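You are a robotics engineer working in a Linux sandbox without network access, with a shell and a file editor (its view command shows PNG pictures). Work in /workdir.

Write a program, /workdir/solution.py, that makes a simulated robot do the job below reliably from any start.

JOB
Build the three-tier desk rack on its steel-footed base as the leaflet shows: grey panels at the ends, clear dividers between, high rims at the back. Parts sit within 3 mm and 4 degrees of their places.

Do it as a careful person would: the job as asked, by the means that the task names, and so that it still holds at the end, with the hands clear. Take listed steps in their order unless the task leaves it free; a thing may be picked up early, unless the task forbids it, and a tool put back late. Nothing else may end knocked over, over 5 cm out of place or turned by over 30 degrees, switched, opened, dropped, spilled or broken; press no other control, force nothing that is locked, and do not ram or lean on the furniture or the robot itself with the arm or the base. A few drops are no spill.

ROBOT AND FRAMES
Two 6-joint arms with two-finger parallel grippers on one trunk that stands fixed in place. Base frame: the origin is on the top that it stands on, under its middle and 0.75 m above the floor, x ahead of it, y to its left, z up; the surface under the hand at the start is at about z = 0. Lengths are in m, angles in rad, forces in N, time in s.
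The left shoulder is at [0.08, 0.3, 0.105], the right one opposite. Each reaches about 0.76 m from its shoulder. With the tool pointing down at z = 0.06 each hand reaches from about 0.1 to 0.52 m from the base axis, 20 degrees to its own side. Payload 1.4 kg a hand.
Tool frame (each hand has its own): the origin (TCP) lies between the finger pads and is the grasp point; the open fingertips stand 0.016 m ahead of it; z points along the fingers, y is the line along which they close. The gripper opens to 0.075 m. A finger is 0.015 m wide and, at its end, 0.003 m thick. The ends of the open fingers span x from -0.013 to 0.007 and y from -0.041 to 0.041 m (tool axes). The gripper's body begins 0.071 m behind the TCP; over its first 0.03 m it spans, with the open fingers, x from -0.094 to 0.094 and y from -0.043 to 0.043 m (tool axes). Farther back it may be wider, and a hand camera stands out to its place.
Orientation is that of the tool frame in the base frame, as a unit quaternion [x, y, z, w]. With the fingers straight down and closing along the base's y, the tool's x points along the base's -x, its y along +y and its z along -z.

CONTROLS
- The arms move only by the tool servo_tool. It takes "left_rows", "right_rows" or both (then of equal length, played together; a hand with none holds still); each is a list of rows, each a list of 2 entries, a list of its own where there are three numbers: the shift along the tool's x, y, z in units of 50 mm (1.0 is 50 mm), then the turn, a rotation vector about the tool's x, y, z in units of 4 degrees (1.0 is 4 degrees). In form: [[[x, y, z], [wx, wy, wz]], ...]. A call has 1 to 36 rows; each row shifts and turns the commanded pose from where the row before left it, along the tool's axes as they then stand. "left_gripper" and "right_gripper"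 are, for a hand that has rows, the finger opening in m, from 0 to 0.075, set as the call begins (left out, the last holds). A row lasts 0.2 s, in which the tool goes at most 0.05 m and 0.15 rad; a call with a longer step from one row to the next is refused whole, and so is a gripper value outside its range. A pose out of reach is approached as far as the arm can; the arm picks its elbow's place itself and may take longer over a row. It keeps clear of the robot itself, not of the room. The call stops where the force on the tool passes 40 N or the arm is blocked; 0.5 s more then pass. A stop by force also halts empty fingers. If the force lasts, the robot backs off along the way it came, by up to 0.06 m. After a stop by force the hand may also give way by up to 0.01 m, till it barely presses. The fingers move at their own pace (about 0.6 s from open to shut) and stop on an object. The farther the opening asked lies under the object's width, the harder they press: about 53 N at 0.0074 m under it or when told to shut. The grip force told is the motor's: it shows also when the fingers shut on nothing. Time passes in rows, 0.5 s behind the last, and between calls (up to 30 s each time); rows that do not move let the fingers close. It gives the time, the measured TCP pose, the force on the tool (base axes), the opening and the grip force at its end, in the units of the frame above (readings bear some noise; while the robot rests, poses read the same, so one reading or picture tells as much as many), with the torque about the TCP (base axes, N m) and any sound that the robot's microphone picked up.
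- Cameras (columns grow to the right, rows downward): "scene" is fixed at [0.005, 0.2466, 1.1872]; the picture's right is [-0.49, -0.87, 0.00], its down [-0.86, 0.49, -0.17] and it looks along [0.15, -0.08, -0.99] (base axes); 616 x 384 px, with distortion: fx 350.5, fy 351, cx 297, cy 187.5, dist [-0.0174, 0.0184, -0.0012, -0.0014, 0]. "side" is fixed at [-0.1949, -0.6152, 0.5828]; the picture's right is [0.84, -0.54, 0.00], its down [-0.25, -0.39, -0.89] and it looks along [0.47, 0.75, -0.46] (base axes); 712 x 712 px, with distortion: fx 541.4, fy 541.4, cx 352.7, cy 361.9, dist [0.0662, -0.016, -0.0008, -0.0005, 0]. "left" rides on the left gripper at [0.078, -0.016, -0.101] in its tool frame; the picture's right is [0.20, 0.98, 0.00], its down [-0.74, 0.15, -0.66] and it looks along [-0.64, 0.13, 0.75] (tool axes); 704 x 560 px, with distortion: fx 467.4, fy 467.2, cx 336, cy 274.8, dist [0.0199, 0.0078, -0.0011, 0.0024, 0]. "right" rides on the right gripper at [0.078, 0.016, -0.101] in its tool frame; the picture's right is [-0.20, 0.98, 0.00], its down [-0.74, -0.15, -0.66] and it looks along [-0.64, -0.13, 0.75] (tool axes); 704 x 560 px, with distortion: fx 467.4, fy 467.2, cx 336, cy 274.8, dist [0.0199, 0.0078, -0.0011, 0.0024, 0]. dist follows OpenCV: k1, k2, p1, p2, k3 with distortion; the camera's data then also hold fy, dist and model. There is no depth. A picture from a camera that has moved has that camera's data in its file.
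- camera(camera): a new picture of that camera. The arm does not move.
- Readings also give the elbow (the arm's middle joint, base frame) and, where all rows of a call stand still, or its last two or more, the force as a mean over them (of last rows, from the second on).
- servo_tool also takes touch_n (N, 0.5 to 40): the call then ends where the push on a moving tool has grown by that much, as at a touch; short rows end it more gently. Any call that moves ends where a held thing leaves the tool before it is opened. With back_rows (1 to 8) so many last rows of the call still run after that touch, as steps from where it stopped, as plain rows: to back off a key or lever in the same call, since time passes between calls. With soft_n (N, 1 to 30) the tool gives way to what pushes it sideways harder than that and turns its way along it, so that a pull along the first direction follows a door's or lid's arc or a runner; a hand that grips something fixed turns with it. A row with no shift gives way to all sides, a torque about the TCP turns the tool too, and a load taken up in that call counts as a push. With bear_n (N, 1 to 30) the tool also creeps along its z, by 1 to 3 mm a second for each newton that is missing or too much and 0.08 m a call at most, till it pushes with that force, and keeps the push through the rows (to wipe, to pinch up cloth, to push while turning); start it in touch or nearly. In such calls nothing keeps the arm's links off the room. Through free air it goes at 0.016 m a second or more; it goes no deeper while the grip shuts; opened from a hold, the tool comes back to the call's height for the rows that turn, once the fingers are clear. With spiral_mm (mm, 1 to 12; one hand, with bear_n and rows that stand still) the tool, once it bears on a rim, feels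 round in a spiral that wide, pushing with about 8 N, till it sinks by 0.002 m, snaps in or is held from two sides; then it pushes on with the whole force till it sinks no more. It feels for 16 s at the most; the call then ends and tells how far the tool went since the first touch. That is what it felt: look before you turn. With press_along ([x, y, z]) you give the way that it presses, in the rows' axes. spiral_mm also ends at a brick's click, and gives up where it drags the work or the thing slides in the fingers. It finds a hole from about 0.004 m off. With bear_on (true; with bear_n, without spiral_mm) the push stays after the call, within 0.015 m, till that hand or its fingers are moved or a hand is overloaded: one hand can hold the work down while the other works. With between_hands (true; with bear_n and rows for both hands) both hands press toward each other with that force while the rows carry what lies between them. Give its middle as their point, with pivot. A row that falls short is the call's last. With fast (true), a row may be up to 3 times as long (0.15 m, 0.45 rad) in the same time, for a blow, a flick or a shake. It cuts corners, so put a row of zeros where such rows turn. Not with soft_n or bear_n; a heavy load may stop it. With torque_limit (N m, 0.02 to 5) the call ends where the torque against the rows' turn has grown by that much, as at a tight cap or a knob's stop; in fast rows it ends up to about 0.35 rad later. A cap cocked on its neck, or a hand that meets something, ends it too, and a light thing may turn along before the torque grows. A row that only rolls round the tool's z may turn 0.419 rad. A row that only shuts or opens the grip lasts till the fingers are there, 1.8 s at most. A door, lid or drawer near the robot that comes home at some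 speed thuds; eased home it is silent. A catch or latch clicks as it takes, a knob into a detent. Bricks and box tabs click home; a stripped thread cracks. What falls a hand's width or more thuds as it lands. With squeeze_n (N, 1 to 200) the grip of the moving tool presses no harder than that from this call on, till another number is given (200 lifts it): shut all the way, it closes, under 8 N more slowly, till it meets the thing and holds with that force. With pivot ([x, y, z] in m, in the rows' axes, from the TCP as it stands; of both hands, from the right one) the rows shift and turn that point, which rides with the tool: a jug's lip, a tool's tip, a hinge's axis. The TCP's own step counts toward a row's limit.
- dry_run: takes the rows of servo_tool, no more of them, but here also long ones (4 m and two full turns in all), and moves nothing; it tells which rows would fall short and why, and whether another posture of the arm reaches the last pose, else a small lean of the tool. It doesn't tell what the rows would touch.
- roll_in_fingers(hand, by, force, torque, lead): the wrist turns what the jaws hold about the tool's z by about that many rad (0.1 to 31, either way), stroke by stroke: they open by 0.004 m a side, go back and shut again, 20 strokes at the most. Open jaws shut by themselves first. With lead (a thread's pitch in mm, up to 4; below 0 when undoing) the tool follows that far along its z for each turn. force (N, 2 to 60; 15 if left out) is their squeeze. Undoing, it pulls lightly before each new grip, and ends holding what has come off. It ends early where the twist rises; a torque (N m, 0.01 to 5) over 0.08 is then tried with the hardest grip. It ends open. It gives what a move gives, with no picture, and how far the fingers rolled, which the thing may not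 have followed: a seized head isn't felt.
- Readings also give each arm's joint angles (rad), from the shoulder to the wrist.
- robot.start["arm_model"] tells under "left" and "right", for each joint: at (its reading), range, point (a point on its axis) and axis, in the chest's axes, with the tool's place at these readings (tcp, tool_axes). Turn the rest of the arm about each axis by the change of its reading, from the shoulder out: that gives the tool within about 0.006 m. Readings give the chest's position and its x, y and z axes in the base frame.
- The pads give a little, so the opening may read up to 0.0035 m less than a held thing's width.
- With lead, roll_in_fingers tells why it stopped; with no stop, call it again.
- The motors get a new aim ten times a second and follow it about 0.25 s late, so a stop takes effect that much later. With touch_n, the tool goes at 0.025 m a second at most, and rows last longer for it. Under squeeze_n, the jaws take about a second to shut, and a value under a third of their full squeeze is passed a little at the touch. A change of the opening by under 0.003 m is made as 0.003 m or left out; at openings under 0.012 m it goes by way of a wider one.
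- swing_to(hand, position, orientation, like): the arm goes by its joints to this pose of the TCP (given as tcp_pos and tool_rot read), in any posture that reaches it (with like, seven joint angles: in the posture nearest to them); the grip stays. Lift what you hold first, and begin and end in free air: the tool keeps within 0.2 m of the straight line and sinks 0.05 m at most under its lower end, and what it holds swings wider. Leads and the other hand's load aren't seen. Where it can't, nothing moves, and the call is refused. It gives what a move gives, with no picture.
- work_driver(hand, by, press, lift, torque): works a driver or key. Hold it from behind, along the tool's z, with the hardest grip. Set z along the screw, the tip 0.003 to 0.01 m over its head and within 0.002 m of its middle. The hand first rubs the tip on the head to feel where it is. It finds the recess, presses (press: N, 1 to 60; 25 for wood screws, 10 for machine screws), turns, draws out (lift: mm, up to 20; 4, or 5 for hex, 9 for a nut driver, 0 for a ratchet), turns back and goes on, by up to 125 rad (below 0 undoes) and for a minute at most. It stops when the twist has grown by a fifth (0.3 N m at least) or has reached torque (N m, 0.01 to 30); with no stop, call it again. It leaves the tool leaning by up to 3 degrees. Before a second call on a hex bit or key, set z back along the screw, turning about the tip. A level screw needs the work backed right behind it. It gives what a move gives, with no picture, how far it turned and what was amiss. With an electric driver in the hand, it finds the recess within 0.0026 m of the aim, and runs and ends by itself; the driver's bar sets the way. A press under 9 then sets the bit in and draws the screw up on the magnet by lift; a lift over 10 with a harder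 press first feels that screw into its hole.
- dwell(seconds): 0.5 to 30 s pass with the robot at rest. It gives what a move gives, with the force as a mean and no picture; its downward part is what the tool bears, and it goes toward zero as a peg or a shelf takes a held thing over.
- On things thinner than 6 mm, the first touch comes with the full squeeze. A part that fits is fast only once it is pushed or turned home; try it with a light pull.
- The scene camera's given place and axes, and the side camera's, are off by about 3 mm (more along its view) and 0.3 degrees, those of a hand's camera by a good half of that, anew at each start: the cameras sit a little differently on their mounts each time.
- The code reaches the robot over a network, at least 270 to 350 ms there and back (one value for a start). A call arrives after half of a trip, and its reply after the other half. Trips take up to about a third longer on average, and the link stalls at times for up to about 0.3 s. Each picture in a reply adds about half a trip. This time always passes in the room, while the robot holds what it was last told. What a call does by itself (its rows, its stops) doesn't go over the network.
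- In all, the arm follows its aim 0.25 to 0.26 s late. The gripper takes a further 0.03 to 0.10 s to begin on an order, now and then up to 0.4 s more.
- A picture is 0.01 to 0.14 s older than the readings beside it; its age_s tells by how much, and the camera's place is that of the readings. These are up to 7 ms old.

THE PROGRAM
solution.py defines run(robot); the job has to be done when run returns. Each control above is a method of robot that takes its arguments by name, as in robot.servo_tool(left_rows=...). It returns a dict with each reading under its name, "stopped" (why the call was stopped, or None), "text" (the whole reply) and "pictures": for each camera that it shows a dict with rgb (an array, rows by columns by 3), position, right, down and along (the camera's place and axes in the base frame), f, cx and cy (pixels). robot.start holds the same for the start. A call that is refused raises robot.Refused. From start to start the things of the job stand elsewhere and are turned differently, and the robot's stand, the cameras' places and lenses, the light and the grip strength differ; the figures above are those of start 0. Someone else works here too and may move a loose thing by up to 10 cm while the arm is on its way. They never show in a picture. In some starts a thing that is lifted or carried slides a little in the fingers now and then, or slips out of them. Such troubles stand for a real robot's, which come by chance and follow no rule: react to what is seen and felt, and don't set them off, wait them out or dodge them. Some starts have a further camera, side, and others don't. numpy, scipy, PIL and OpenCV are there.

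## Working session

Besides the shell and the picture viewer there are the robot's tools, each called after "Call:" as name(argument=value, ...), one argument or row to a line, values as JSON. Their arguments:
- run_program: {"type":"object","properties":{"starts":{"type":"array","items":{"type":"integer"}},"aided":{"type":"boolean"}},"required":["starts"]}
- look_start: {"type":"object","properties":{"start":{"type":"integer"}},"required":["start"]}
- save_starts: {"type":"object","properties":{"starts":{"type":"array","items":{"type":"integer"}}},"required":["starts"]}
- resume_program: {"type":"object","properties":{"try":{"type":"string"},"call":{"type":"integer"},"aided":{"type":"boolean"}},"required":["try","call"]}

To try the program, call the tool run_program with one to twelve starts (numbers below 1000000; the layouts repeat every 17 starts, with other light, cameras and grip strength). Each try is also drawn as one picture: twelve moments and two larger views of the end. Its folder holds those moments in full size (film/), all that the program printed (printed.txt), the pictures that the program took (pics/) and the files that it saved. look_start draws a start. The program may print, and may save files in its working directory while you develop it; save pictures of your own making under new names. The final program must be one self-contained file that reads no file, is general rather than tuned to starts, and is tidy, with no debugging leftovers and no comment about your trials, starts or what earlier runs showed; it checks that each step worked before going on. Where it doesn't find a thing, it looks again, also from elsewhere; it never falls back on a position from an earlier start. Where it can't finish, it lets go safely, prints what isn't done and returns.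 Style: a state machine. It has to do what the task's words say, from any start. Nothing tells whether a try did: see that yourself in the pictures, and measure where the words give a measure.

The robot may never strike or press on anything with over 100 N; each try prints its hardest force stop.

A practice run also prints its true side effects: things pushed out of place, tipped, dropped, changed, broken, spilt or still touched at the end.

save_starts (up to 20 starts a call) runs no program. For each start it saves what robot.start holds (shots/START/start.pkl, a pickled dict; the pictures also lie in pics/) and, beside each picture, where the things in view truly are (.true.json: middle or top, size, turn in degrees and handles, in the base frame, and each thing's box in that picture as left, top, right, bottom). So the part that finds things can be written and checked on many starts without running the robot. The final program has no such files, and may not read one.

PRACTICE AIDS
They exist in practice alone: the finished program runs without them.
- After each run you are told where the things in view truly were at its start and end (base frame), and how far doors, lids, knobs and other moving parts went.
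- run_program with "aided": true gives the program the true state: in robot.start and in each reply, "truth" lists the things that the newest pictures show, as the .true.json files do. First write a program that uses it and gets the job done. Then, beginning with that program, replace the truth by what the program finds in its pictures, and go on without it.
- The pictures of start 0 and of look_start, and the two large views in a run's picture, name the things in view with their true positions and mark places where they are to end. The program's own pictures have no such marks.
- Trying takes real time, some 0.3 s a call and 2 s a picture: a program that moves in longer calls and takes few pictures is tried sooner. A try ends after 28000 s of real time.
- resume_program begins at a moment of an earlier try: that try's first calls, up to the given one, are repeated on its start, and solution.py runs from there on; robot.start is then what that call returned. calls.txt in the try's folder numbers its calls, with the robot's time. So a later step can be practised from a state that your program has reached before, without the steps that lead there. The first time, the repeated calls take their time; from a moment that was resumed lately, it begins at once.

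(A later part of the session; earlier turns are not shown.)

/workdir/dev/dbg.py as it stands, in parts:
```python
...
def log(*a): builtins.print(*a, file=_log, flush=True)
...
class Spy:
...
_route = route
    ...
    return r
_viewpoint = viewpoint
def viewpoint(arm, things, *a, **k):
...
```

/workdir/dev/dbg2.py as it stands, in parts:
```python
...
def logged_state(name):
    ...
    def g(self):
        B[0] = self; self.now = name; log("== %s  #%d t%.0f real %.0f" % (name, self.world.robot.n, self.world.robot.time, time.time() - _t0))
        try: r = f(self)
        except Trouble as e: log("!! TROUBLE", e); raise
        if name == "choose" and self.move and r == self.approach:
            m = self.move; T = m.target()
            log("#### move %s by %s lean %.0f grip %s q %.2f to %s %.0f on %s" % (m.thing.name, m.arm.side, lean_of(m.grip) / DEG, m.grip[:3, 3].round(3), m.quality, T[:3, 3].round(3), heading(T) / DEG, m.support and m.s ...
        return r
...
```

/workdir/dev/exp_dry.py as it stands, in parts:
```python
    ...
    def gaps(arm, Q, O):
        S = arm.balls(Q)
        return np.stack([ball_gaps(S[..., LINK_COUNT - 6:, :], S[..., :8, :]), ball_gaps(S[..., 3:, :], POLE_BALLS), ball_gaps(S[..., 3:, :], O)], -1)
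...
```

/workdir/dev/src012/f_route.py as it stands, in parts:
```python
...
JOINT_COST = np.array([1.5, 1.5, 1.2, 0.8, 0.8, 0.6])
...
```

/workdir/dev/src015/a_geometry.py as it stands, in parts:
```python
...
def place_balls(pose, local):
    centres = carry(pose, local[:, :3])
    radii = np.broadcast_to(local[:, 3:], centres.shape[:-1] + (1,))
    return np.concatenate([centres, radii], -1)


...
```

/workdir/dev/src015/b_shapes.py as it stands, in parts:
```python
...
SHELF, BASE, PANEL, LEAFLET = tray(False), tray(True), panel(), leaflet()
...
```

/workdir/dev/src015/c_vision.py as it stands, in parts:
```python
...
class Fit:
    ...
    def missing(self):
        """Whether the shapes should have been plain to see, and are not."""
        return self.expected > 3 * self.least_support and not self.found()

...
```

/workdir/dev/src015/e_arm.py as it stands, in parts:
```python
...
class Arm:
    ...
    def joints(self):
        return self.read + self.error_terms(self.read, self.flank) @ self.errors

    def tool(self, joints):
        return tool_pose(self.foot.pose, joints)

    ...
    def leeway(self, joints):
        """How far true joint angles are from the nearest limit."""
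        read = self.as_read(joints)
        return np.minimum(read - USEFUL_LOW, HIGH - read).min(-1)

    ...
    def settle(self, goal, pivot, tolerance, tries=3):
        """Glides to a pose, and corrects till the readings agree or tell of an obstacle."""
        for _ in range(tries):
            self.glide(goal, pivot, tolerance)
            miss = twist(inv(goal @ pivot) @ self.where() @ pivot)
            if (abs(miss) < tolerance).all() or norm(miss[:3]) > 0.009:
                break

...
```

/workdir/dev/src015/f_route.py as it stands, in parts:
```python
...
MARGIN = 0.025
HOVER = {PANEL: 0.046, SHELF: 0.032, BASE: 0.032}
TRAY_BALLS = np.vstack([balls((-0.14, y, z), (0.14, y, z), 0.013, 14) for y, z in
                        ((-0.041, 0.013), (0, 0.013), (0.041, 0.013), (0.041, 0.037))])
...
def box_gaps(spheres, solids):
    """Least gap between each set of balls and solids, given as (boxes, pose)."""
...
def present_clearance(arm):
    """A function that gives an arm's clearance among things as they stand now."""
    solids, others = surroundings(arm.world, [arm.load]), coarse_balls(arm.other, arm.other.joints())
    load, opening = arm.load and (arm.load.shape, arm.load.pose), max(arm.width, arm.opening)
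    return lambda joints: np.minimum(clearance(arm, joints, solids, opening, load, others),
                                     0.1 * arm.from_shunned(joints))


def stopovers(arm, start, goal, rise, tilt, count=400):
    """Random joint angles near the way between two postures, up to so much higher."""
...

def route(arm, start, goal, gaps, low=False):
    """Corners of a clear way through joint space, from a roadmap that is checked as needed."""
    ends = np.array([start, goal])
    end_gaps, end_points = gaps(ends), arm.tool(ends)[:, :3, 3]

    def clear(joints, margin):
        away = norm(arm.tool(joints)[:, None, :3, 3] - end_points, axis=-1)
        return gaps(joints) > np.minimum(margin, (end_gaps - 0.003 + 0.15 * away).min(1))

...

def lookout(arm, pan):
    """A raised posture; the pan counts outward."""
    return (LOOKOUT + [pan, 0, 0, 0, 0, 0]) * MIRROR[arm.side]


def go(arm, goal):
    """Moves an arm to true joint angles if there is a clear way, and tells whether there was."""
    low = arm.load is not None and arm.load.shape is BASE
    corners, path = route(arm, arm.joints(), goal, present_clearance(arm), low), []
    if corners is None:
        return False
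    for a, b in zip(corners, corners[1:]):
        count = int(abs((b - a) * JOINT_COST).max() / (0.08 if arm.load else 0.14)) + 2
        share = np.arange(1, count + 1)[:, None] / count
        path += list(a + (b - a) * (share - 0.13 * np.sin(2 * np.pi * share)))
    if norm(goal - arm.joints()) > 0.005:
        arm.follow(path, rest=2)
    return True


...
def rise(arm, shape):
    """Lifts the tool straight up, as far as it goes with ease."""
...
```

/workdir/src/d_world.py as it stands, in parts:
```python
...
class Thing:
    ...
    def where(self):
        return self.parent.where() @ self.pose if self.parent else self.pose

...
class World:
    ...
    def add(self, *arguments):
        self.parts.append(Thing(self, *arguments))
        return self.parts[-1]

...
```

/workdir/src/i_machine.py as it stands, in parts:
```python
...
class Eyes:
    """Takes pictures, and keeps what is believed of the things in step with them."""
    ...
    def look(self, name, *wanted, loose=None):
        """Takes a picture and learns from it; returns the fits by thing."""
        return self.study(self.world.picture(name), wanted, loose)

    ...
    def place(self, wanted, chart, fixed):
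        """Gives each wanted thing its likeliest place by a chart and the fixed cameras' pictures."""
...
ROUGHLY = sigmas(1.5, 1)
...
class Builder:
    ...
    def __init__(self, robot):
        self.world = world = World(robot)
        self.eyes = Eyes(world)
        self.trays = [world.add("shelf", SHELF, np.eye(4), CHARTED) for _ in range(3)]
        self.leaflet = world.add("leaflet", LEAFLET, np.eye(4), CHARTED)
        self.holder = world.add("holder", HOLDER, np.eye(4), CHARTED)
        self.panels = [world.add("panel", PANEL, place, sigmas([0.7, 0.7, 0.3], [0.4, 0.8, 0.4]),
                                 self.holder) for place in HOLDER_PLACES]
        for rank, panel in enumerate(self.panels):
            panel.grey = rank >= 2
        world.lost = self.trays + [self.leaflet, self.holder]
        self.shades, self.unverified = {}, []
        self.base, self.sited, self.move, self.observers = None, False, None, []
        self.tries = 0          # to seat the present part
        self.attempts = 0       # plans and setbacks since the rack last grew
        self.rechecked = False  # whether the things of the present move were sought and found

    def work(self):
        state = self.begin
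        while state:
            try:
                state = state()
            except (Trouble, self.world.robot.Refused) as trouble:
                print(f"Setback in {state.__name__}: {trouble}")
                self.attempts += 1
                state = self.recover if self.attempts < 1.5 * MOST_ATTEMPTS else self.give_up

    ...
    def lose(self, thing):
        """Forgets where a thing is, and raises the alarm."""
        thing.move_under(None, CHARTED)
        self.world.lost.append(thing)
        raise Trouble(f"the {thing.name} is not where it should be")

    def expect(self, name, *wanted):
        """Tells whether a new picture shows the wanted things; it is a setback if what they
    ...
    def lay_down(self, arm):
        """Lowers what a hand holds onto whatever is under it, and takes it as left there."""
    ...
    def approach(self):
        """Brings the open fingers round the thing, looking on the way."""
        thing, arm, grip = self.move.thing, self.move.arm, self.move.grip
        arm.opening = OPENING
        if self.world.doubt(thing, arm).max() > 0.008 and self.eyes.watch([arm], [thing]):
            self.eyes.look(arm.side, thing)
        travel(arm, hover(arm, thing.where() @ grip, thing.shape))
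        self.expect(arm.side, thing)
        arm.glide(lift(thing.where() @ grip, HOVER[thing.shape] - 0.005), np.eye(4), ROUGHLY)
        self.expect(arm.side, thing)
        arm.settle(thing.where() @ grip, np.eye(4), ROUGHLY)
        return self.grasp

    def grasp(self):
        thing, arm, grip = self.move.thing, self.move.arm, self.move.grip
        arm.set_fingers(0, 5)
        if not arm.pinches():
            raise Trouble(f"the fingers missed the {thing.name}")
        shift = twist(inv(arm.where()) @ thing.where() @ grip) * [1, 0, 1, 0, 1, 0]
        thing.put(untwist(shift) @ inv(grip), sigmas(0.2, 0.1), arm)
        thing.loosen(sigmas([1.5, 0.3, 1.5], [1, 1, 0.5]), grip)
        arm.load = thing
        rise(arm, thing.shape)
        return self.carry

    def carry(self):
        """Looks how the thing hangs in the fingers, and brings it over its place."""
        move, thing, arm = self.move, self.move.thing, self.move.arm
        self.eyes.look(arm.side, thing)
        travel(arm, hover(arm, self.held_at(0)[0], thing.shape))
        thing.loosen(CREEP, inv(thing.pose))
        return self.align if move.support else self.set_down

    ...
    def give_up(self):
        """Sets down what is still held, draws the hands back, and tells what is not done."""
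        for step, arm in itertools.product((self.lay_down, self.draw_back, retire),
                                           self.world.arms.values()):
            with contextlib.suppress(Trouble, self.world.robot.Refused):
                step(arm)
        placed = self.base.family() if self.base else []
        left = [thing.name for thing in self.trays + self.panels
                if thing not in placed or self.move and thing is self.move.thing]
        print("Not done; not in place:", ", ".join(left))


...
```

```bash
cd /workdir; python - <<'EOF'
p='src/f_route.py';s=open(p).read()
a=s.index("def route(arm");b=s.index("def lookout(arm")
s=s[:a]+'''def route(arm, goal, gaps, rise, tilt, margin):
    """Corners of a clear way through joint space, from a roadmap that is checked as needed."""
    nodes = ends = np.array([arm.joints(), goal])
    end_gaps, end_points = gaps(ends), arm.tool(ends)[:, :3, 3]

    def clear(joints, least):
        away = norm(arm.tool(joints)[:, None, :3, 3] - end_points, axis=-1)
        return gaps(joints) > np.minimum(least, (end_gaps - 0.003 + 0.15 * away).min(1))

    def passable(i, j):
        count = int(norm((nodes[i] - nodes[j]) * JOINT_COST) / 0.04) + 3
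        return clear(np.linspace(nodes[i], nodes[j], count), margin).all()

    if passable(0, 1):
        return ends
    nodes = stopovers(arm, *ends, rise, tilt)
    nodes = nodes[arm.leeway(nodes) > 0.04]
    nodes = np.vstack([ends, nodes[clear(nodes, margin + 0.002)][:130]])
    cost = norm((nodes[:, None] - nodes) * JOINT_COST, axis=-1) ** 1.3 + 0.15
    cost[0, 1] = cost[1, 0] = 0
    checked = set()
    for _ in range(120):
        total, before = dijkstra(cost, indices=0, return_predecessors=True)
        if np.isinf(total[1]):
            break
        chain = [1]
        while chain[0] != 0:
            chain.insert(0, before[chain[0]])
        for i, j in zip(chain, chain[1:]):
            if (i, j) not in checked and not passable(i, j):
                cost[i, j] = cost[j, i] = 0
                break
            checked.add((i, j))
        else:
            i = 0
            while i < len(chain) - 2:
                if passable(chain[i], chain[i + 2]):
                    del chain[i + 1]
                else:
                    i += 1
            return nodes[chain]
    return None


def kinds_of_way(arm, goal):
    """Arguments for `route`, the most careful first: a tray goes low, level and round the other
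    things if it can."""
    plain = present_clearance(arm)
    kinds = [(plain, 0.12, 0.4, MARGIN), (plain, 0.2, 0.8, MARGIN), (plain, 0.2, 0.8, 0.6 * MARGIN)]
    if arm.load is None or arm.load.shape is PANEL:
        return kinds

    def overhang(joints, thing):
        held = place_balls(arm.tool(joints) @ arm.load.pose, TRAY_BALLS[:42])
        return box_gaps(held, [(thing.corners()[None, [0, -1]] + [0 * Z, Z], thing.where())])

    passed = [thing for thing in arm.world.things if thing.parent is None
              and overhang(np.array([arm.joints(), goal]), thing).min() > -0.005]

    def wary(joints):
        return np.min([plain(joints)] + [overhang(joints, thing) + MARGIN for thing in passed], 0)

    if arm.load.shape is BASE:
        return [(wary, 0.01, 0, 0.015), (plain, 0.01, 0, 0.012), (plain, 0.06, 0.1, 0.015)] + kinds
    return [(wary, 0.03, 0.1, MARGIN), (wary, 0.12, 0.4, MARGIN)] + kinds


'''+s[b:]
s=s.replace('''    low = arm.load is not None and arm.load.shape is BASE
    corners, path = route(arm, arm.joints(), goal, present_clearance(arm), low), []
    if corners is None:
''','''    routes = (route(arm, goal, *kind) for kind in kinds_of_way(arm, goal))
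    corners, path = next((way for way in routes if way is not None), None), []
    if corners is None:
''')
open(p,'w').write(s)

p='src/i_machine.py';s=open(p).read()
s=s.replace('''        self.expect(arm.side, thing)
        arm.settle(thing.where() @ grip, np.eye(4), ROUGHLY)
        return self.grasp

    def grasp(self):
''','''        self.expect(arm.side, thing)
        arm.settle(thing.where() @ grip, np.eye(4), ROUGHLY)
        self.expect(arm.side, thing)
        if norm((thing.where() @ grip - arm.where())[:3, 3]) > 0.003:
            arm.settle(thing.where() @ grip, np.eye(4), ROUGHLY)
        return self.grasp

    def grasp(self):
        """Pinches and lifts the thing, and looks how it hangs in the fingers."""
''')
s=s.replace('''        rise(arm, thing.shape)
        return self.carry

    def carry(self):
        """Looks how the thing hangs in the fingers, and brings it over its place."""
        move, thing, arm = self.move, self.move.thing, self.move.arm
        self.eyes.look(arm.side, thing)
''','''        rise(arm, thing.shape)
        if self.eyes.look(arm.side, thing)[thing].missing() and thing.shape is not PANEL:
            self.lay_down(arm)
            self.lose(thing)
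        return self.carry

    def carry(self):
        """Brings the thing over its place."""
        move, thing, arm = self.move, self.move.thing, self.move.arm
''')
s=s.replace("except (Trouble, self.world.robot.Refused) as trouble:","except self.setbacks as trouble:")
s=s.replace("with contextlib.suppress(Trouble, self.world.robot.Refused):","with contextlib.suppress(*self.setbacks):")
s=s.replace("""        self.eyes = Eyes(world)
""","""        self.eyes, self.setbacks = Eyes(world), (Trouble, robot.Refused, ValueError, IndexError)
""")
open(p,'w').write(s)

p='dev/dbg.py';s=open(p).read()
a=s.index("def route(arm");b=s.index("_viewpoint = ")
s=s[:a]+'''def route(arm, goal, gaps, *a):
    t = time.time(); r = _route(arm, goal, gaps, *a)
    if r is None or len(r) > 2 or gaps.__name__ == "wary": log("   route %s %s %s corners %s gaps %s goal %s %.1fs" % (arm.side, gaps.__name__, a, None if r is None else len(r), (gaps(np.array([arm.joints(), goal])) * 1000).round(), goal.round(2), time.time() - t))
    return r
'''+s[b:]
open(p,'w').write(s)
p='dev/dbg2.py';s=open(p).read()
s=s.replace('''        except Trouble as e: log("!! TROUBLE", e); raise
''','''        except Trouble as e: log("!! TROUBLE", e); raise
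        except Exception as e: import traceback; log("!! ERROR", traceback.format_exc()); raise
''')
open(p,'w').write(s)
EOF
dev/build.sh dev/dbg.py dev/dbg2.py; time dev/fk.sh 15 6 13 9; grep -h 'wary\|^####.*shelf\|^####.*base' /tmp/fk15 /tmp/fk6 /tmp/fk13 /tmp/fk9 | cut -c1-150
```

```text
15: 10 moves; == finish  #289 t576 real 161;  1 The rack is built.;
6: 10 moves; == finish  #284 t550 real 173;  1 The rack is built.;
13: 10 moves; == finish  #284 t547 real 116;  1 The rack is built.;
9: 10 moves; == finish  #292 t613 real 160;  1 The rack is built.;
#### move base by left lean 0 grip [0.    0.049 0.046] q 0.30 to [0.236 0.094 0.008] -8 on None
   route left wary (0.01, 0, 0.015) corners None gaps [45. 31.] goal [-0.63  0.03  1.8   1.31  0.    0.49] 2.7s
#### move grey panel by right lean 30 grip [-0.    -0.017  0.026] q 0.27 to [0.356 0.075 0.069] -8 on base
#### move clear divider by right lean 20 grip [-0.    -0.012  0.026] q 0.28 to [0.197 0.097 0.069] -8 on base
#### move grey panel by left lean 20 grip [-0.    -0.012  0.026] q 0.28 to [0.11  0.109 0.069] 172 on base
#### move shelf by left lean 30 grip [0.    0.049 0.046] q 0.28 to [0.233 0.092 0.11 ] -8 on base
   route left wary (0.03, 0.1, 0.025) corners None gaps [74. 46.] goal [-0.85 -0.29  1.69  1.33  0.33  0.64] 3.4s
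   route left wary (0.12, 0.4, 0.025) corners None gaps [74. 46.] goal [-0.85 -0.29  1.69  1.33  0.33  0.64] 3.4s
#### move grey panel by right lean 60 grip [-0.    -0.029  0.026] q 0.26 to [0.11  0.109 0.171] -8 on shelf
#### move grey panel by right lean 40 grip [-0.    -0.022  0.026] q 0.28 to [0.356 0.075 0.171] -8 on shelf
#### move clear divider by right lean 40 grip [-0.    -0.022  0.026] q 0.28 to [0.197 0.097 0.171] -8 on shelf
#### move shelf by left lean 40 grip [-0.148  0.     0.046] q 0.16 to [0.462 0.55  0.   ] 118 on None
   route left wary (0.03, 0.1, 0.025) corners 2 gaps [75. 70.] goal [0.21 0.38 1.51 0.57 0.18 0.22] 0.0s
#### move shelf by left lean 42 grip [0.    0.049 0.046] q 0.09 to [0.233 0.092 0.212] -8 on shelf
   route left wary (0.03, 0.1, 0.025) corners None gaps [37. 24.] goal [-0.97 -0.31  1.48  1.42  0.52  0.68] 4.7s
   route left wary (0.12, 0.4, 0.025) corners None gaps [37. 24.] goal [-0.97 -0.31  1.48  1.42  0.52  0.68] 5.0s
#### move base by left lean 0 grip [0.    0.049 0.046] q 0.30 to [0.257 0.194 0.008] 112 on None
   route left wary (0.01, 0, 0.015) corners None gaps [60. 27.] goal [-0.78 -0.14  1.96  1.32 -0.   -0.41] 3.5s
#### move grey panel by left lean 20 grip [-0.    -0.012  0.026] q 0.20 to [0.211 0.314 0.069] -68 on base
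#### move clear divider by right lean 30 grip [-0.    -0.017  0.026] q 0.21 to [0.271 0.165 0.069] -68 on base
#### move grey panel by right lean 20 grip [-0.    -0.012  0.026] q 0.24 to [0.304 0.083 0.069] -68 on base
#### move shelf by left lean 30 grip [0.    0.049 0.046] q 0.26 to [0.257 0.198 0.11 ] 112 on base
   route left wary (0.03, 0.1, 0.025) corners 3 gaps [70. 24.] goal [-0.52 -0.52  1.98  1.26 -0.31 -0.6 ] 2.4s
#### move grey panel by left lean 40 grip [-0.    -0.022  0.026] q 0.00 to [0.211 0.314 0.171] -68 on shelf
#### move grey panel by right lean 60 grip [-0.    -0.029  0.026] q 0.26 to [0.304 0.083 0.171] -68 on shelf
#### move clear divider by right lean 60 grip [-0.    -0.029  0.026] q 0.27 to [0.271 0.165 0.171] -68 on shelf
#### move shelf by left lean 40 grip [-0.148  0.     0.046] q 0.16 to [0.406 0.558 0.   ] -93 on None
   route left wary (0.03, 0.1, 0.025) corners 2 gaps [28. 26.] goal [ 0.97  0.87  0.72  1.14 -0.58 -0.9 ] 0.0s
#### move shelf by left lean 42 grip [0.    0.049 0.046] q 0.02 to [0.257 0.198 0.212] 112 on shelf
   route left wary (0.03, 0.1, 0.025) corners None gaps [ 7. 24.] goal [-0.37 -0.46  1.56  1.49 -0.51 -0.68] 4.1s
   route left wary (0.12, 0.4, 0.025) corners None gaps [ 7. 24.] goal [-0.37 -0.46  1.56  1.49 -0.51 -0.68] 3.7s
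#### move base by left lean 0 grip [0.    0.049 0.046] q 0.30 to [0.234 0.062 0.008] 142 on None
   route left wary (0.01, 0, 0.015) corners 3 gaps [42. 45.] goal [-1.04  0.31  1.47  1.36  0.    0.37] 0.3s
#### move clear divider by right lean 10 grip [-0.    -0.006  0.026] q 0.19 to [0.261 0.04  0.069] -38 on base
#### move grey panel by right lean 10 grip [-0.    -0.006  0.026] q 0.19 to [ 0.33  -0.015  0.069] -38 on base
#### move grey panel by right lean 20 grip [-0.    -0.012  0.026] q 0.28 to [0.135 0.14  0.069] -38 on base
#### move shelf by left lean 20 grip [0.    0.049 0.046] q 0.17 to [0.233 0.063 0.11 ] 142 on base
   route left wary (0.03, 0.1, 0.025) corners None gaps [40. 53.] goal [-1.12  0.07  1.38  1.37  0.15  0.42] 3.6s
   route left wary (0.12, 0.4, 0.025) corners None gaps [40. 53.] goal [-1.12  0.07  1.38  1.37  0.15  0.42] 3.4s
#### move grey panel by right lean 60 grip [-0.    -0.029  0.026] q 0.26 to [0.135 0.14  0.171] -38 on shelf
#### move clear divider by right lean 30 grip [-0.    -0.017  0.026] q 0.26 to [0.261 0.04  0.171] -38 on shelf
#### move grey panel by right lean 30 grip [-0.    -0.017  0.026] q 0.27 to [ 0.33  -0.015  0.171] -38 on shelf
#### move shelf by left lean 0 grip [-0.148  0.     0.046] q 0.18 to [0.259 0.331 0.   ] 120 on None
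   route left wary (0.03, 0.1, 0.025) corners 2 gaps [69. 54.] goal [-0.24  0.18  1.66  1.3  -0.    0.76] 0.0s
#### move shelf by left lean 42 grip [0.    0.049 0.046] q 0.27 to [0.233 0.063 0.212] 142 on shelf
   route left wary (0.03, 0.1, 0.025) corners None gaps [48. 24.] goal [-1.23 -0.14  1.38  1.25  0.36  0.44] 3.5s
   route left wary (0.12, 0.4, 0.025) corners 4 gaps [48. 24.] goal [-1.23 -0.14  1.38  1.25  0.36  0.44] 1.3s
#### move base by right lean 0 grip [0.    0.049 0.046] q 0.30 to [ 0.228 -0.068  0.008] -38 on None
   route right wary (0.01, 0, 0.015) corners None gaps [41. 17.] goal [1.07 0.27 1.67 1.2  0.   1.41] 2.8s
#### move grey panel by right lean 10 grip [-0.    -0.006  0.026] q 0.28 to [0.129 0.007 0.069] -38 on base
#### move grey panel by right lean 10 grip [-0.    -0.006  0.026] q 0.29 to [ 0.325 -0.146  0.069] -38 on base
#### move clear divider by right lean 10 grip [-0.    -0.006  0.026] q 0.29 to [ 0.198 -0.047  0.069] -38 on base
#### move shelf by left lean 30 grip [0.    0.049 0.046] q 0.28 to [ 0.227 -0.069  0.11 ] -38 on base
   route left wary (0.03, 0.1, 0.025) corners 3 gaps [36. 54.] goal [-1.08  0.21  1.22  1.23  0.2   0.37] 2.6s
#### move grey panel by right lean 40 grip [-0.    -0.022  0.026] q 0.28 to [0.129 0.007 0.171] -38 on shelf
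#### move grey panel by right lean 40 grip [-0.    -0.022  0.026] q 0.28 to [ 0.325 -0.146  0.171] -38 on shelf
#### move clear divider by right lean 40 grip [-0.    -0.022  0.026] q 0.28 to [ 0.198 -0.047  0.171] -38 on shelf
#### move shelf by left lean 0 grip [0.    0.049 0.046] q 0.30 to [0.237 0.246 0.   ] -88 on None
   route left wary (0.03, 0.1, 0.025) corners None gaps [48. 53.] goal [-0.03 -0.18  2.02  1.3   0.    1.65] 3.5s
   route left wary (0.12, 0.4, 0.025) corners None gaps [48. 53.] goal [-0.03 -0.18  2.02  1.3   0.    1.65] 3.5s
#### move shelf by left lean 42 grip [0.    0.049 0.046] q 0.28 to [ 0.227 -0.069  0.212] -38 on shelf
   route left wary (0.03, 0.1, 0.025) corners 4 gaps [51. 24.] goal [-1.12  0.13  1.12  1.21  0.3   0.35] 0.5s
real	5m34.677s
user	9m17.180s
sys	0m3.996s
```

```bash
cd /workdir; python - <<'EOF'
p='src/f_route.py';s=open(p).read()
a=s.index("def kinds_of_way(");b=s.index("def lookout(arm")
s=s[:a]+s[b:]
s=s.replace('''    routes = (route(arm, goal, *kind) for kind in kinds_of_way(arm, goal))
''','''    gaps, heavy = present_clearance(arm), arm.load is not None and arm.load.shape is BASE
    routes = (route(arm, goal, gaps, *kind) for kind in LOW_WAYS * heavy + WAYS)
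''')
s=s.replace('''HOVER = {''','''WAYS = [(0.12, 0.4, MARGIN), (0.2, 0.8, MARGIN), (0.2, 0.8, 0.015)]  # rise, tilt and margin
LOW_WAYS = [(0.01, 0, 0.012), (0.06, 0.1, 0.015)]
HOVER = {''')
open(p,'w').write(s)
EOF
cat > dev/noside.py <<'EOF'
_spy_init = Spy.__init__
def _no_side(s, robot):
    _spy_init(s, robot); s.start = dict(s.start, pictures={k: v for k, v in s.start["pictures"].items() if k != "side"})
Spy.__init__ = _no_side
EOF
dev/build.sh dev/dbg.py dev/dbg2.py dev/noside.py
```

```text
(no output)
```

Call:
run_program(
  starts=[108,117,125,134,110,111,116,112,103,106],
  aided=true,
)

```text
start 108: the simulator could not run this start; take another

start 117: the program ran to its end; ended at 1047 s after 314 calls; force stops 0; side effects: none; picture: runs/016_start117/film.png
truly, at the start (base frame, m): rack base middle [0.288, 0.197, 0.029], turned -104.0 degrees; grey end panel middle [0.293, -0.015, 0.055], turned -90.0 degrees; clear rack divider middle [0.293, -0.059, 0.055], turned -90.0 degrees; grey end panel middle [0.293, -0.103, 0.055], turned -90.0 degrees; black rack shelf middle [0.176, 0.587, 0.025], turned 110.0 degrees; grey end panel middle [0.293, -0.147, 0.055], turned -90.0 degrees; clear rack divider middle [0.293, -0.191, 0.055], turned -90.0 degrees; grey end panel middle [0.293, -0.235, 0.055], turned -90.0 degrees; black rack shelf middle [0.483, 0.583, 0.025], turned 129.0 degrees; leaflet middle [0.52, 0.033, 0.133], turned -90.0 degrees
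truly, at the end (base frame, m): rack base middle [0.239, 0.092, 0.029], turned -8.0 degrees; grey end panel middle [0.362, 0.075, 0.069], turned 172.0 degrees; clear rack divider middle [0.204, 0.097, 0.171], turned -8.0 degrees; grey end panel middle [0.117, 0.11, 0.171], turned -8.0 degrees; black rack shelf middle [0.239, 0.092, 0.135], turned -8.0 degrees; grey end panel middle [0.362, 0.075, 0.171], turned -8.0 degrees; clear rack divider middle [0.204, 0.097, 0.069], turned -8.0 degrees; grey end panel middle [0.117, 0.109, 0.069], turned -8.0 degrees; black rack shelf middle [0.24, 0.092, 0.237], turned -8.0 degrees; leaflet middle [0.52, 0.033, 0.133], turned -90.0 degrees
The rack is built.

start 125: the program ran to its end; ended at 1105 s after 350 calls; force stops 0; side effects: none; picture: runs/016_start125/film.png
truly, at the start (base frame, m): rack base middle [0.268, 0.206, 0.029], turned -92.0 degrees; grey end panel middle [0.243, -0.015, 0.055], turned -90.0 degrees; clear rack divider middle [0.243, -0.059, 0.055], turned -90.0 degrees; grey end panel middle [0.243, -0.103, 0.055], turned -90.0 degrees; black rack shelf middle [0.128, 0.581, 0.025], turned -99.0 degrees; grey end panel middle [0.243, -0.147, 0.055], turned -90.0 degrees; clear rack divider middle [0.243, -0.191, 0.055], turned -90.0 degrees; grey end panel middle [0.243, -0.235, 0.055], turned -90.0 degrees; black rack shelf middle [0.459, 0.601, 0.025], turned -66.0 degrees; leaflet middle [0.48, -0.019, 0.133], turned -98.0 degrees
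truly, at the end (base frame, m): rack base middle [0.193, 0.1, 0.029], turned -10.0 degrees; grey end panel middle [0.316, 0.079, 0.069], turned -10.0 degrees; clear rack divider middle [0.158, 0.107, 0.171], turned -10.0 degrees; grey end panel middle [0.071, 0.122, 0.171], turned -10.0 degrees; black rack shelf middle [0.193, 0.101, 0.135], turned -10.0 degrees; grey end panel middle [0.315, 0.078, 0.171], turned -10.0 degrees; clear rack divider middle [0.158, 0.107, 0.069], turned -10.0 degrees; black rack shelf middle [0.193, 0.1, 0.237], turned -10.0 degrees; leaflet middle [0.48, -0.019, 0.133], turned -98.0 degrees
The rack is built.

start 134: the program ran to its end; ended at 1066 s after 318 calls; force stops 0; side effects: none; picture: runs/016_start134/film.png
truly, at the start (base frame, m): rack base middle [0.288, 0.197, 0.029], turned -104.0 degrees; grey end panel middle [0.293, -0.015, 0.055], turned -90.0 degrees; clear rack divider middle [0.293, -0.059, 0.055], turned -90.0 degrees; grey end panel middle [0.293, -0.103, 0.055], turned -90.0 degrees; black rack shelf middle [0.176, 0.587, 0.025], turned 110.0 degrees; grey end panel middle [0.293, -0.147, 0.055], turned -90.0 degrees; clear rack divider middle [0.293, -0.191, 0.055], turned -90.0 degrees; grey end panel middle [0.293, -0.235, 0.055], turned -90.0 degrees; black rack shelf middle [0.483, 0.583, 0.025], turned 129.0 degrees; leaflet middle [0.52, 0.033, 0.133], turned -90.0 degrees
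truly, at the end (base frame, m): rack base middle [0.232, 0.101, 0.029], turned -6.0 degrees; grey end panel middle [0.356, 0.089, 0.069], turned 174.0 degrees; clear rack divider middle [0.197, 0.106, 0.171], turned -6.0 degrees; grey end panel middle [0.109, 0.114, 0.171], turned -6.0 degrees; black rack shelf middle [0.232, 0.102, 0.135], turned -6.0 degrees; grey end panel middle [0.356, 0.09, 0.171], turned -6.0 degrees; clear rack divider middle [0.196, 0.105, 0.069], turned -6.0 degrees; grey end panel middle [0.109, 0.114, 0.069], turned -6.0 degrees; black rack shelf middle [0.232, 0.102, 0.237], turned -6.0 degrees; leaflet middle [0.52, 0.033, 0.133], turned -90.0 degrees
The rack is built.

start 110: the program ran to its end; ended at 1086 s after 329 calls; force stops 0; side effects: none; picture: runs/016_start110/film.png
truly, at the start (base frame, m): rack base middle [0.225, 0.201, 0.029], turned 82.0 degrees; grey end panel middle [0.243, -0.065, 0.055], turned -90.0 degrees; clear rack divider middle [0.243, -0.109, 0.055], turned -90.0 degrees; grey end panel middle [0.243, -0.153, 0.055], turned -90.0 degrees; black rack shelf middle [0.162, 0.569, 0.025], turned 79.0 degrees; grey end panel middle [0.243, -0.197, 0.055], turned -90.0 degrees; clear rack divider middle [0.243, -0.241, 0.055], turned -90.0 degrees; grey end panel middle [0.243, -0.285, 0.055], turned -90.0 degrees; black rack shelf middle [0.416, 0.496, 0.025], turned 163.0 degrees; leaflet middle [0.515, -0.176, 0.133], turned -79.0 degrees
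truly, at the end (base frame, m): rack base middle [0.293, 0.108, 0.029], turned 0.0 degrees; grey end panel middle [0.417, 0.108, 0.069], turned 180.0 degrees; clear rack divider middle [0.257, 0.109, 0.171], turned 0.0 degrees; grey end panel middle [0.417, 0.108, 0.171], turned 0.0 degrees; black rack shelf middle [0.293, 0.109, 0.135], turned 0.0 degrees; grey end panel middle [0.169, 0.11, 0.171], turned 0.0 degrees; clear rack divider middle [0.257, 0.109, 0.069], turned 0.0 degrees; grey end panel middle [0.169, 0.109, 0.069], turned 0.0 degrees; black rack shelf middle [0.293, 0.109, 0.237], turned -1.0 degrees; leaflet middle [0.515, -0.176, 0.133], turned -79.0 degrees
The rack is built.

start 111: the program ran to its end; ended at 1440 s after 461 calls; force stops 0; side effects: none; picture: runs/016_start111/film.png
truly, at the start (base frame, m): rack base middle [0.269, -0.122, 0.029], turned -91.0 degrees; grey end panel middle [0.293, -0.365, 0.055], turned -90.0 degrees; clear rack divider middle [0.293, -0.409, 0.055], turned -90.0 degrees; grey end panel middle [0.293, -0.453, 0.055], turned -90.0 degrees; black rack shelf middle [0.23, 0.251, 0.025], turned 94.0 degrees; grey end panel middle [0.293, -0.497, 0.055], turned -90.0 degrees; clear rack divider middle [0.293, -0.541, 0.055], turned -90.0 degrees; grey end panel middle [0.293, -0.585, 0.055], turned -90.0 degrees; black rack shelf middle [0.524, 0.223, 0.025], turned 49.0 degrees; leaflet middle [0.516, -0.359, 0.133], turned -70.0 degrees
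truly, at the end (base frame, m): rack base middle [0.26, -0.025, 0.029], turned -26.0 degrees; grey end panel middle [0.149, 0.029, 0.069], turned -26.0 degrees; clear rack divider middle [0.228, -0.009, 0.171], turned -26.0 degrees; grey end panel middle [0.149, 0.029, 0.171], turned -26.0 degrees; black rack shelf middle [0.261, -0.025, 0.237], turned -26.0 degrees; grey end panel middle [0.372, -0.078, 0.069], turned -26.0 degrees; clear rack divider middle [0.228, -0.009, 0.069], turned -26.0 degrees; grey end panel middle [0.373, -0.078, 0.171], turned -26.0 degrees; black rack shelf middle [0.261, -0.024, 0.135], turned -26.0 degrees; leaflet middle [0.528, -0.358, 0.133], turned -73.0 degrees
Setback in carry: the base has left the fingers
Setback in grasp: the base has left the fingers
The rack is built.

start 116: the program ran to its end; ended at 1957 s after 504 calls; force stops 0; side effects: none; picture: runs/016_start116/film.png
truly, at the start (base frame, m): rack base middle [0.331, -0.135, 0.029], turned -92.0 degrees; grey end panel middle [0.293, -0.365, 0.055], turned -90.0 degrees; clear rack divider middle [0.293, -0.409, 0.055], turned -90.0 degrees; grey end panel middle [0.293, -0.453, 0.055], turned -90.0 degrees; black rack shelf middle [0.188, 0.098, 0.025], turned -88.0 degrees; grey end panel middle [0.293, -0.497, 0.055], turned -90.0 degrees; clear rack divider middle [0.293, -0.541, 0.055], turned -90.0 degrees; grey end panel middle [0.293, -0.585, 0.055], turned -90.0 degrees; black rack shelf middle [0.399, 0.223, 0.025], turned -83.0 degrees; leaflet middle [0.562, -0.493, 0.133], turned -97.0 degrees
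truly, at the end (base frame, m): rack base middle [0.396, -0.008, 0.029], turned 125.0 degrees; grey end panel middle [0.324, 0.093, 0.069], turned -55.0 degrees; clear rack divider middle [0.417, -0.037, 0.069], turned -55.0 degrees; grey end panel middle [0.467, -0.109, 0.171], turned -55.0 degrees; black rack shelf middle [0.188, 0.098, 0.025], turned -88.0 degrees; grey end panel middle [0.324, 0.093, 0.171], turned -55.0 degrees; clear rack divider middle [0.293, -0.541, 0.055], turned -90.0 degrees; grey end panel middle [0.468, -0.109, 0.069], turned -55.0 degrees; black rack shelf middle [0.396, -0.008, 0.135], turned 125.0 degrees; leaflet middle [0.562, -0.493, 0.133], turned -97.0 degrees
Setback in identify: the shelf is not where it should be
Setback in approach: the holder is not where it was
Setback in recover: the holder is not where it should be
Setback in identify: the holder is not where it should be
Setback in identify: the holder is not where it should be
Setback in identify: the holder is not where it should be
Setback in identify: the holder is not where it should be
Setback in identify: the holder is not where it should be
Setback in identify: the holder is not where it should be
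Setback in identify: the holder is not where it should be
Setback in identify: the holder is not where it should be
Setback in identify: the holder is not where it should be
Not done; not in place: shelf, clear divider

start 112: the program ran to its end; ended at 1079 s after 329 calls; force stops 0; side effects: none; picture: runs/016_start112/film.png
truly, at the start (base frame, m): rack base middle [0.219, -0.094, 0.029], turned -177.0 degrees; grey end panel middle [0.293, -0.365, 0.055], turned -90.0 degrees; clear rack divider middle [0.293, -0.409, 0.055], turned -90.0 degrees; grey end panel middle [0.293, -0.453, 0.055], turned -90.0 degrees; black rack shelf middle [0.229, 0.175, 0.025], turned 96.0 degrees; grey end panel middle [0.293, -0.497, 0.055], turned -90.0 degrees; clear rack divider middle [0.293, -0.541, 0.055], turned -90.0 degrees; grey end panel middle [0.293, -0.585, 0.055], turned -90.0 degrees; black rack shelf middle [0.515, 0.083, 0.025], turned 90.0 degrees; leaflet middle [0.505, -0.498, 0.133], turned -100.0 degrees
truly, at the end (base frame, m): rack base middle [0.215, -0.099, 0.029], turned -36.0 degrees; grey end panel middle [0.316, -0.172, 0.069], turned -36.0 degrees; clear rack divider middle [0.186, -0.078, 0.171], turned -36.0 degrees; grey end panel middle [0.114, -0.027, 0.069], turned -36.0 degrees; black rack shelf middle [0.215, -0.099, 0.237], turned -36.0 degrees; grey end panel middle [0.316, -0.172, 0.171], turned -36.0 degrees; clear rack divider middle [0.186, -0.078, 0.069], turned -36.0 degrees; grey end panel middle [0.115, -0.026, 0.171], turned -36.0 degrees; black rack shelf middle [0.215, -0.099, 0.135], turned -36.0 degrees; leaflet middle [0.505, -0.498, 0.133], turned -100.0 degrees
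The rack is built.

start 103: the program ran to its end; ended at 1378 s after 446 calls; force stops 0; side effects: none; picture: runs/016_start103/film.png
truly, at the start (base frame, m): rack base middle [0.213, 0.114, 0.029], turned -79.0 degrees; grey end panel middle [0.243, -0.115, 0.055], turned -90.0 degrees; clear rack divider middle [0.243, -0.159, 0.055], turned -90.0 degrees; grey end panel middle [0.243, -0.203, 0.055], turned -90.0 degrees; black rack shelf middle [0.156, 0.528, 0.025], turned -83.0 degrees; grey end panel middle [0.243, -0.247, 0.055], turned -90.0 degrees; clear rack divider middle [0.243, -0.291, 0.055], turned -90.0 degrees; grey end panel middle [0.243, -0.335, 0.055], turned -90.0 degrees; black rack shelf middle [0.467, 0.403, 0.025], turned -91.0 degrees; leaflet middle [0.53, -0.067, 0.133], turned -101.0 degrees
truly, at the end (base frame, m): rack base middle [0.244, 0.018, 0.029], turned -18.0 degrees; grey end panel middle [0.362, -0.018, 0.171], turned -18.0 degrees; grey end panel middle [0.126, 0.057, 0.171], turned -18.0 degrees; black rack shelf middle [0.244, 0.019, 0.237], turned -18.0 degrees; grey end panel middle [0.362, -0.019, 0.069], turned -18.0 degrees; clear rack divider middle [0.21, 0.03, 0.069], turned -18.0 degrees; grey end panel middle [0.126, 0.056, 0.069], turned -18.0 degrees; black rack shelf middle [0.244, 0.019, 0.135], turned -18.0 degrees; leaflet middle [0.53, -0.067, 0.133], turned -101.0 degrees
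Setback in seat: the clear divider does not go in
The rack is built.

start 106: the program ran to its end; ended at 1055 s after 321 calls; force stops 0; side effects: none; picture: runs/016_start106/film.png
truly, at the start (base frame, m): rack base middle [0.243, 0.134, 0.029], turned -70.0 degrees; grey end panel middle [0.243, -0.115, 0.055], turned -90.0 degrees; clear rack divider middle [0.243, -0.159, 0.055], turned -90.0 degrees; grey end panel middle [0.243, -0.203, 0.055], turned -90.0 degrees; black rack shelf middle [0.162, 0.561, 0.025], turned 132.0 degrees; grey end panel middle [0.243, -0.247, 0.055], turned -90.0 degrees; clear rack divider middle [0.243, -0.291, 0.055], turned -90.0 degrees; grey end panel middle [0.243, -0.335, 0.055], turned -90.0 degrees; black rack shelf middle [0.475, 0.388, 0.025], turned 88.0 degrees; leaflet middle [0.517, -0.102, 0.133], turned -94.0 degrees
truly, at the end (base frame, m): rack base middle [0.245, 0.003, 0.029], turned -22.0 degrees; grey end panel middle [0.36, -0.042, 0.171], turned -22.0 degrees; grey end panel middle [0.13, 0.049, 0.171], turned -22.0 degrees; black rack shelf middle [0.245, 0.004, 0.135], turned -22.0 degrees; grey end panel middle [0.36, -0.043, 0.069], turned -22.0 degrees; clear rack divider middle [0.212, 0.017, 0.069], turned -22.0 degrees; grey end panel middle [0.13, 0.05, 0.069], turned -22.0 degrees; black rack shelf middle [0.245, 0.004, 0.237], turned -21.0 degrees; leaflet middle [0.517, -0.102, 0.133], turned -94.0 degrees
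Setback in grasp: the shelf has left the fingers
The rack is built.
```

```bash
cd /workdir/runs/016_start116; grep -n '^####\|^!!\|found\|shades' log.txt | cut -c1-200 | head -50; n=$(grep -n 'holder is not where it was' log.txt | head -1 | cut -d: -f1); sed -n "$((n-22)),$((n+5))p" log.txt | cut -c1-210
```

```text
132:!! TROUBLE the shelf is not where it should be
218:   shades [('shelf', -0.99, 101), ('shelf', -1.0, 66), ('base', 1.0, 75), ('holde', 0.0, 0), ('grey ', -0.03, 2), ('clear', 0.37, 2), ('grey ', -0.06, 2), ('grey ', -0.19, 2), ('clear', 0.35, 2), 
219:   found shelf [ 0.4203  0.3229 -0.0001] -82.8
220:   found shelf [0.1898 0.1039 0.    ] -87.4
221:   found base [ 0.3356 -0.1282  0.008 ] -91.2
222:   found holder [ 0.3012 -0.4685 -0.0008] -89.6
223:   found leaflet [ 0.5731 -0.4886  0.0001] -96.9
225:#### move base by right lean 0 grip [0.    0.049 0.046] q 0.26 to [0.404 0.002 0.008] 126 on None
268:#### move grey panel by right lean 30 grip [-0.    -0.017  0.026] q 0.27 to [0.327 0.1   0.069] -54 on base
356:#### move grey panel by right lean 20 grip [-0.    -0.012  0.026] q 0.28 to [ 0.473 -0.101  0.069] -54 on base
431:#### move clear divider by right lean 20 grip [-0.    -0.012  0.026] q 0.28 to [ 0.422 -0.03   0.069] -54 on base
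513:#### move shelf by left lean 10 grip [0.    0.049 0.046] q 0.26 to [0.418 0.316 0.   ] 117 on None
549:#### move shelf by left lean 30 grip [0.    0.049 0.046] q 0.28 to [ 0.4  -0.    0.11] 126 on base
624:#### move grey panel by right lean 60 grip [-0.    -0.029  0.026] q 0.26 to [0.327 0.101 0.171] -54 on shelf
711:#### move grey panel by right lean 40 grip [-0.    -0.022  0.026] q 0.28 to [ 0.473 -0.101  0.171] -54 on shelf
794:#### move clear divider by right lean 40 grip [-0.    -0.022  0.026] q 0.28 to [ 0.421 -0.029  0.171] -54 on shelf
814:!! TROUBLE the holder is not where it was
954:!! TROUBLE the holder is not where it should be
1032:!! TROUBLE the holder is not where it should be
1112:!! TROUBLE the holder is not where it should be
1194:!! TROUBLE the holder is not where it should be
1277:!! TROUBLE the holder is not where it should be
1356:!! TROUBLE the holder is not where it should be
1439:!! TROUBLE the holder is not where it should be
1520:!! TROUBLE the holder is not where it should be
1599:!! TROUBLE the holder is not where it should be
1680:!! TROUBLE the holder is not where it should be
   -> off [ -0.1  -0.0  -0.3 |  0.11 -0.07  0.06] doubt [0.7 0.8 1. ] in hand  true ([-0.9, 0.2, -0.4], 'yaw', 0.0, 'tilt', 0)
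== choose  #263 t920 real 2252
#### move clear divider by right lean 40 grip [-0.    -0.022  0.026] q 0.28 to [ 0.421 -0.029  0.171] -54 on shelf
== approach  #263 t920 real 2252
   #264 t929 r n17 at [ 0.2805 -0.537   0.1485] miss [  0.9  -1.2  -0.8 | -0.26 -0.24  0.30] dq [-1  3  2 -7  4  6] F [2.4, -3.7, 1.7] w 0.0283
   #265 fit right leaflet    x1 score 0.92 sup   94/  96 d [ -1.2   0.4   0.5 |  0.07 -0.02  0.16] need 30 0.8s
   #265 fit right holder     x2 score 0.56 sup   87/ 149 d [  1.1  -0.3   0.2 |  0.06 -0.14 -0.07] need 26 0.5s
   #265 fit right holder     x2 score 0.56 sup   87/ 149 d [  1.1  -0.3   0.2 |  0.05 -0.15 -0.08] need 83 wide 0.8s
   #265 fit right clear divider x1 score 0.58 sup   72/ 119 d [  0.2  -0.0   0.0 |  0.05 -0.03 -0.03] need 28 0.2s
   -> rel [-44.9  -0.9 -52.0 | -0.00 -0.23 -0.29] doubt [0.7 1.1 0.8] true ([0.293, -0.541, 0.055], -90.0, 0, 'est', [0.301, -0.536, 0.053])
   #266 t933 r n4 at [ 0.2805 -0.5361  0.1214] miss [  1.0  -0.2   1.2 | -0.28 -0.19  0.18] dq [ 2 -2 -1 -2  1  1] F [2.1, -3.2, 0.6] w 0.0283
   #267 fit right leaflet    x1 score 0.92 sup   88/  90 d [ -1.2   0.7   0.6 |  0.06  0.09  0.08] need 28 0.9s
   #267 fit right holder     x2 score 0.50 sup  120/ 231 d [  0.5  -0.6   0.4 | -0.00 -0.19 -0.03] need 27 0.5s
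   #267 fit right holder     x2 score 0.51 sup  120/ 231 d [  0.5  -0.7   0.5 |  0.01 -0.18 -0.04] need 85 wide 0.9s
   #267 fit right clear divider x1 score 0.60 sup   82/ 132 d [ -0.0  -0.0   0.0 | -0.06 -0.01  0.01] need 25 0.7s
   -> rel [-27.5  -0.5 -31.2 |  0.16 -0.41 -0.44] doubt [0.5 1.  0.7] true ([0.293, -0.541, 0.055], -90.0, 0, 'est', [0.301, -0.536, 0.053])
   #268 t937 r n6 at [ 0.2802 -0.5363  0.0787] miss [  0.7  -0.3  -0.6 | -0.27 -0.13  0.21] dq [ 1  0  4 -7  1  3] F [0.4, -0.4, 2.8] w 0.0283
   #269 fit right leaflet    x1 score 0.92 sup   72/  74 d [ -0.1   0.2   0.4 |  0.03  0.04 -0.01] need 28 1.9s
   #269 fit right holder     x2 score 0.45 sup  157/ 344 d [  0.1  -0.1  -0.1 |  0.06 -0.11  0.03] need 29 1.6s
   #269 fit right holder     x2 score 0.45 sup  157/ 344 d [  0.1  -0.1  -0.1 |  0.06 -0.10  0.04] need 83 wide 2.5s
   #269 fit right clear divider x1 score 0.55 sup   89/ 155 d [ -0.1  -0.1  -0.4 | -0.02 -0.01  0.10] need 31 0.8s
   -> rel [  0.1  -0.3   1.1 |  0.09 -0.30 -0.35] doubt [0.4 1.  0.6] true ([0.293, -0.541, 0.055], -90.0, 0, 'est', [0.301, -0.536, 0.053])
!! TROUBLE the holder is not where it was
== recover  #269 t937 real 2281
   #270 t944 r n13 at [ 0.2808 -0.5356  0.1506] miss [  0.7   0.7   2.3 | -0.26 -0.04 -0.14] dq [ 4 -6 -2  0 -4 -7] F [-1.1, 0.0, -2.7] w 0.0283
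   viewpoint left ['base', 'shelf'] cost 4.68 [-0.56  0.33  0.89  1.37 -0.43  1.64] 2.4s
   viewpoint right ['base', 'shelf'] cost 4.68 [-0.09  0.21  1.43  1.41  0.76  1.29] 5.3s
   #271 t952 r n12 at [ 0.4092 -0.238   0.1852] miss [  0.6   1.0   0.7 | -0.21  0.03  0.22] dq [ 5  4 -9  5 -4 -1] F [-4.0, 1.2, -2.6] w 0.0283
```

```bash
cd /workdir/runs/016_start116; cat ../../dev/mont.py; ls ov | tr '\n' ' ' | cut -c1-1500; sed -n 818,960p log.txt | grep 'holder' | awk 'NR%6==0' | cut -c1-150 | head -20
```

```text
import sys
from PIL import Image, ImageDraw
# usage: mont.py out cols scale rot files...
out=sys.argv[1]; cols=int(sys.argv[2]); sc=float(sys.argv[3]); rot=int(sys.argv[4]); fs=sys.argv[5:]
ims=[]
for f in fs:
    i=Image.open(f).convert('RGB')
    if rot: i=i.rotate(rot,expand=True)
    i=i.resize((int(i.width*sc),int(i.height*sc)),Image.LANCZOS)
    ImageDraw.Draw(i).text((4,4),'/'.join(f.split('/')[-3:]),fill=(255,255,0)); ims.append(i)
w=max(i.width for i in ims);h=max(i.height for i in ims)
W=Image.new('RGB',(w*cols,h*((len(ims)+cols-1)//cols)))
for j,i in enumerate(ims): W.paste(i,((j%cols)*w,(j//cols)*h))
W.save(out)
012_left.jpg 014_left.jpg 016_left.jpg 018_right.jpg 020_right.jpg 022_right.jpg 024_left.jpg 026_left.jpg 028_left.jpg 037_left.jpg 039_left.jpg 041_left.jpg 043_right.jpg 045_right.jpg 047_right.jpg 049_left.jpg 051_left.jpg 053_right.jpg 055_right.jpg 057_right.jpg 059_right.jpg 061_right.jpg 064_right.jpg 066_right.jpg 072_right.jpg 074_right.jpg 076_right.jpg 078_right.jpg 081_right.jpg 084_right.jpg 086_left.jpg 091_right.jpg 092_left.jpg 095_right.jpg 096_left.jpg 100_right.jpg 102_right.jpg 104_right.jpg 106_right.jpg 109_right.jpg 111_right.jpg 113_left.jpg 118_right.jpg 119_left.jpg 122_right.jpg 123_left.jpg 127_right.jpg 129_right.jpg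 131_right.jpg 133_right.jpg 136_right.jpg 140_right.jpg 142_left.jpg 147_right.jpg 148_left.jpg 151_right.jpg 152_left.jpg 156_right.jpg 158_left.jpg 160_left.jpg 162_left.jpg 165_left.jpg 167_left.jpg 174_left.jpg 176_left.jpg 178_left.jpg 180_left.jpg 183_left.jpg 186_left.jpg 188_right.jpg 194_left.jpg 195_right.jpg 198_left.jpg 199_right.jpg 203_left.jpg 205_right.jpg 207_right.jpg 209_right.jpg 212_right.jpg 216_right.jpg 219_left.jpg 226_right.jpg 227_left.jpg 231_right.jpg 232_left.jpg 236_right.jpg 238_right.jpg 240_right.jpg 242_right.jpg 245_right.jpg 247_right.jpg 249_left.jpg 254_right.jpg 255_left.jpg 258_right.jpg 259_left.jpg 263_right.jpg 265_right.jpg 267_right.jpg 269_right.jpg 273_right.jpg 273_scene.jpg 276_right.jpg 276_scene.jpg 279_right.jpg 279_scene.jpg 287_left.jpg 289_left.jpg 291_left.jpg 293_right.jpg 295
   #276 fit scene holder     x2 score 0.32 sup   19/  54 d [ 17.2   1.7  -0.6 | -0.00  0.02  1.54] need 25 0.5s
   #276 fit scene holder     x2 score 0.41 sup   25/  54 d [  7.5  20.9   1.2 |  0.01 -0.05  5.58] need 25 0.6s
   #276 fit scene holder     x2 score 0.32 sup   21/  56 d [-50.3  13.1   1.7 |  0.01 -0.06 -0.86] need 25 0.4s
   #276 fit scene holder     x2 score 0.50 sup   30/  53 d [ 36.2 -17.8  -1.2 |  0.00  0.01 -1.84] need 25 1.0s
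   #276 fit scene holder     x2 score 0.50 sup   31/  55 d [-40.6 -23.0   0.8 | -0.00 -0.07 -3.19] need 25 0.4s
   #276 fit scene holder     x2 score 0.24 sup   15/  55 d [ -9.7   2.7   0.7 |  0.01 -0.06  6.10] need 25 0.8s
   viewpoint left ['holder', 'clear divider'] cost 2.63 [-1.04  0.65  1.46 -0.03 -0.63  1.13] 1.0s
   #279 fit scene holder     x2 score 0.25 sup   15/  51 d [ 22.4  12.6  -0.1 | -0.00  0.02 -0.46] need 25 0.7s
   #279 fit scene holder     x2 score 0.48 sup   30/  53 d [ 40.0  27.8  -0.1 |  0.00 -0.00 -1.24] need 25 1.2s
   #279 fit scene holder     x2 score 0.48 sup   29/  55 d [-36.3  22.2   1.5 | -0.01 -0.09 -3.11] need 25 1.5s
   #279 fit scene holder     x2 score 0.34 sup   21/  52 d [ 42.4  -4.9  -1.0 | -0.00  0.04 -0.94] need 25 0.6s
   #279 fit scene holder     x2 score 0.50 sup   30/  54 d [ -2.7 -43.4  -0.9 |  0.00 -0.02 -1.99] need 25 1.1s
   #279 fit scene holder     x2 score 0.31 sup   19/  54 d [ -5.3 -24.0  -0.8 | -0.00 -0.04  3.18] need 25 1.5s
```

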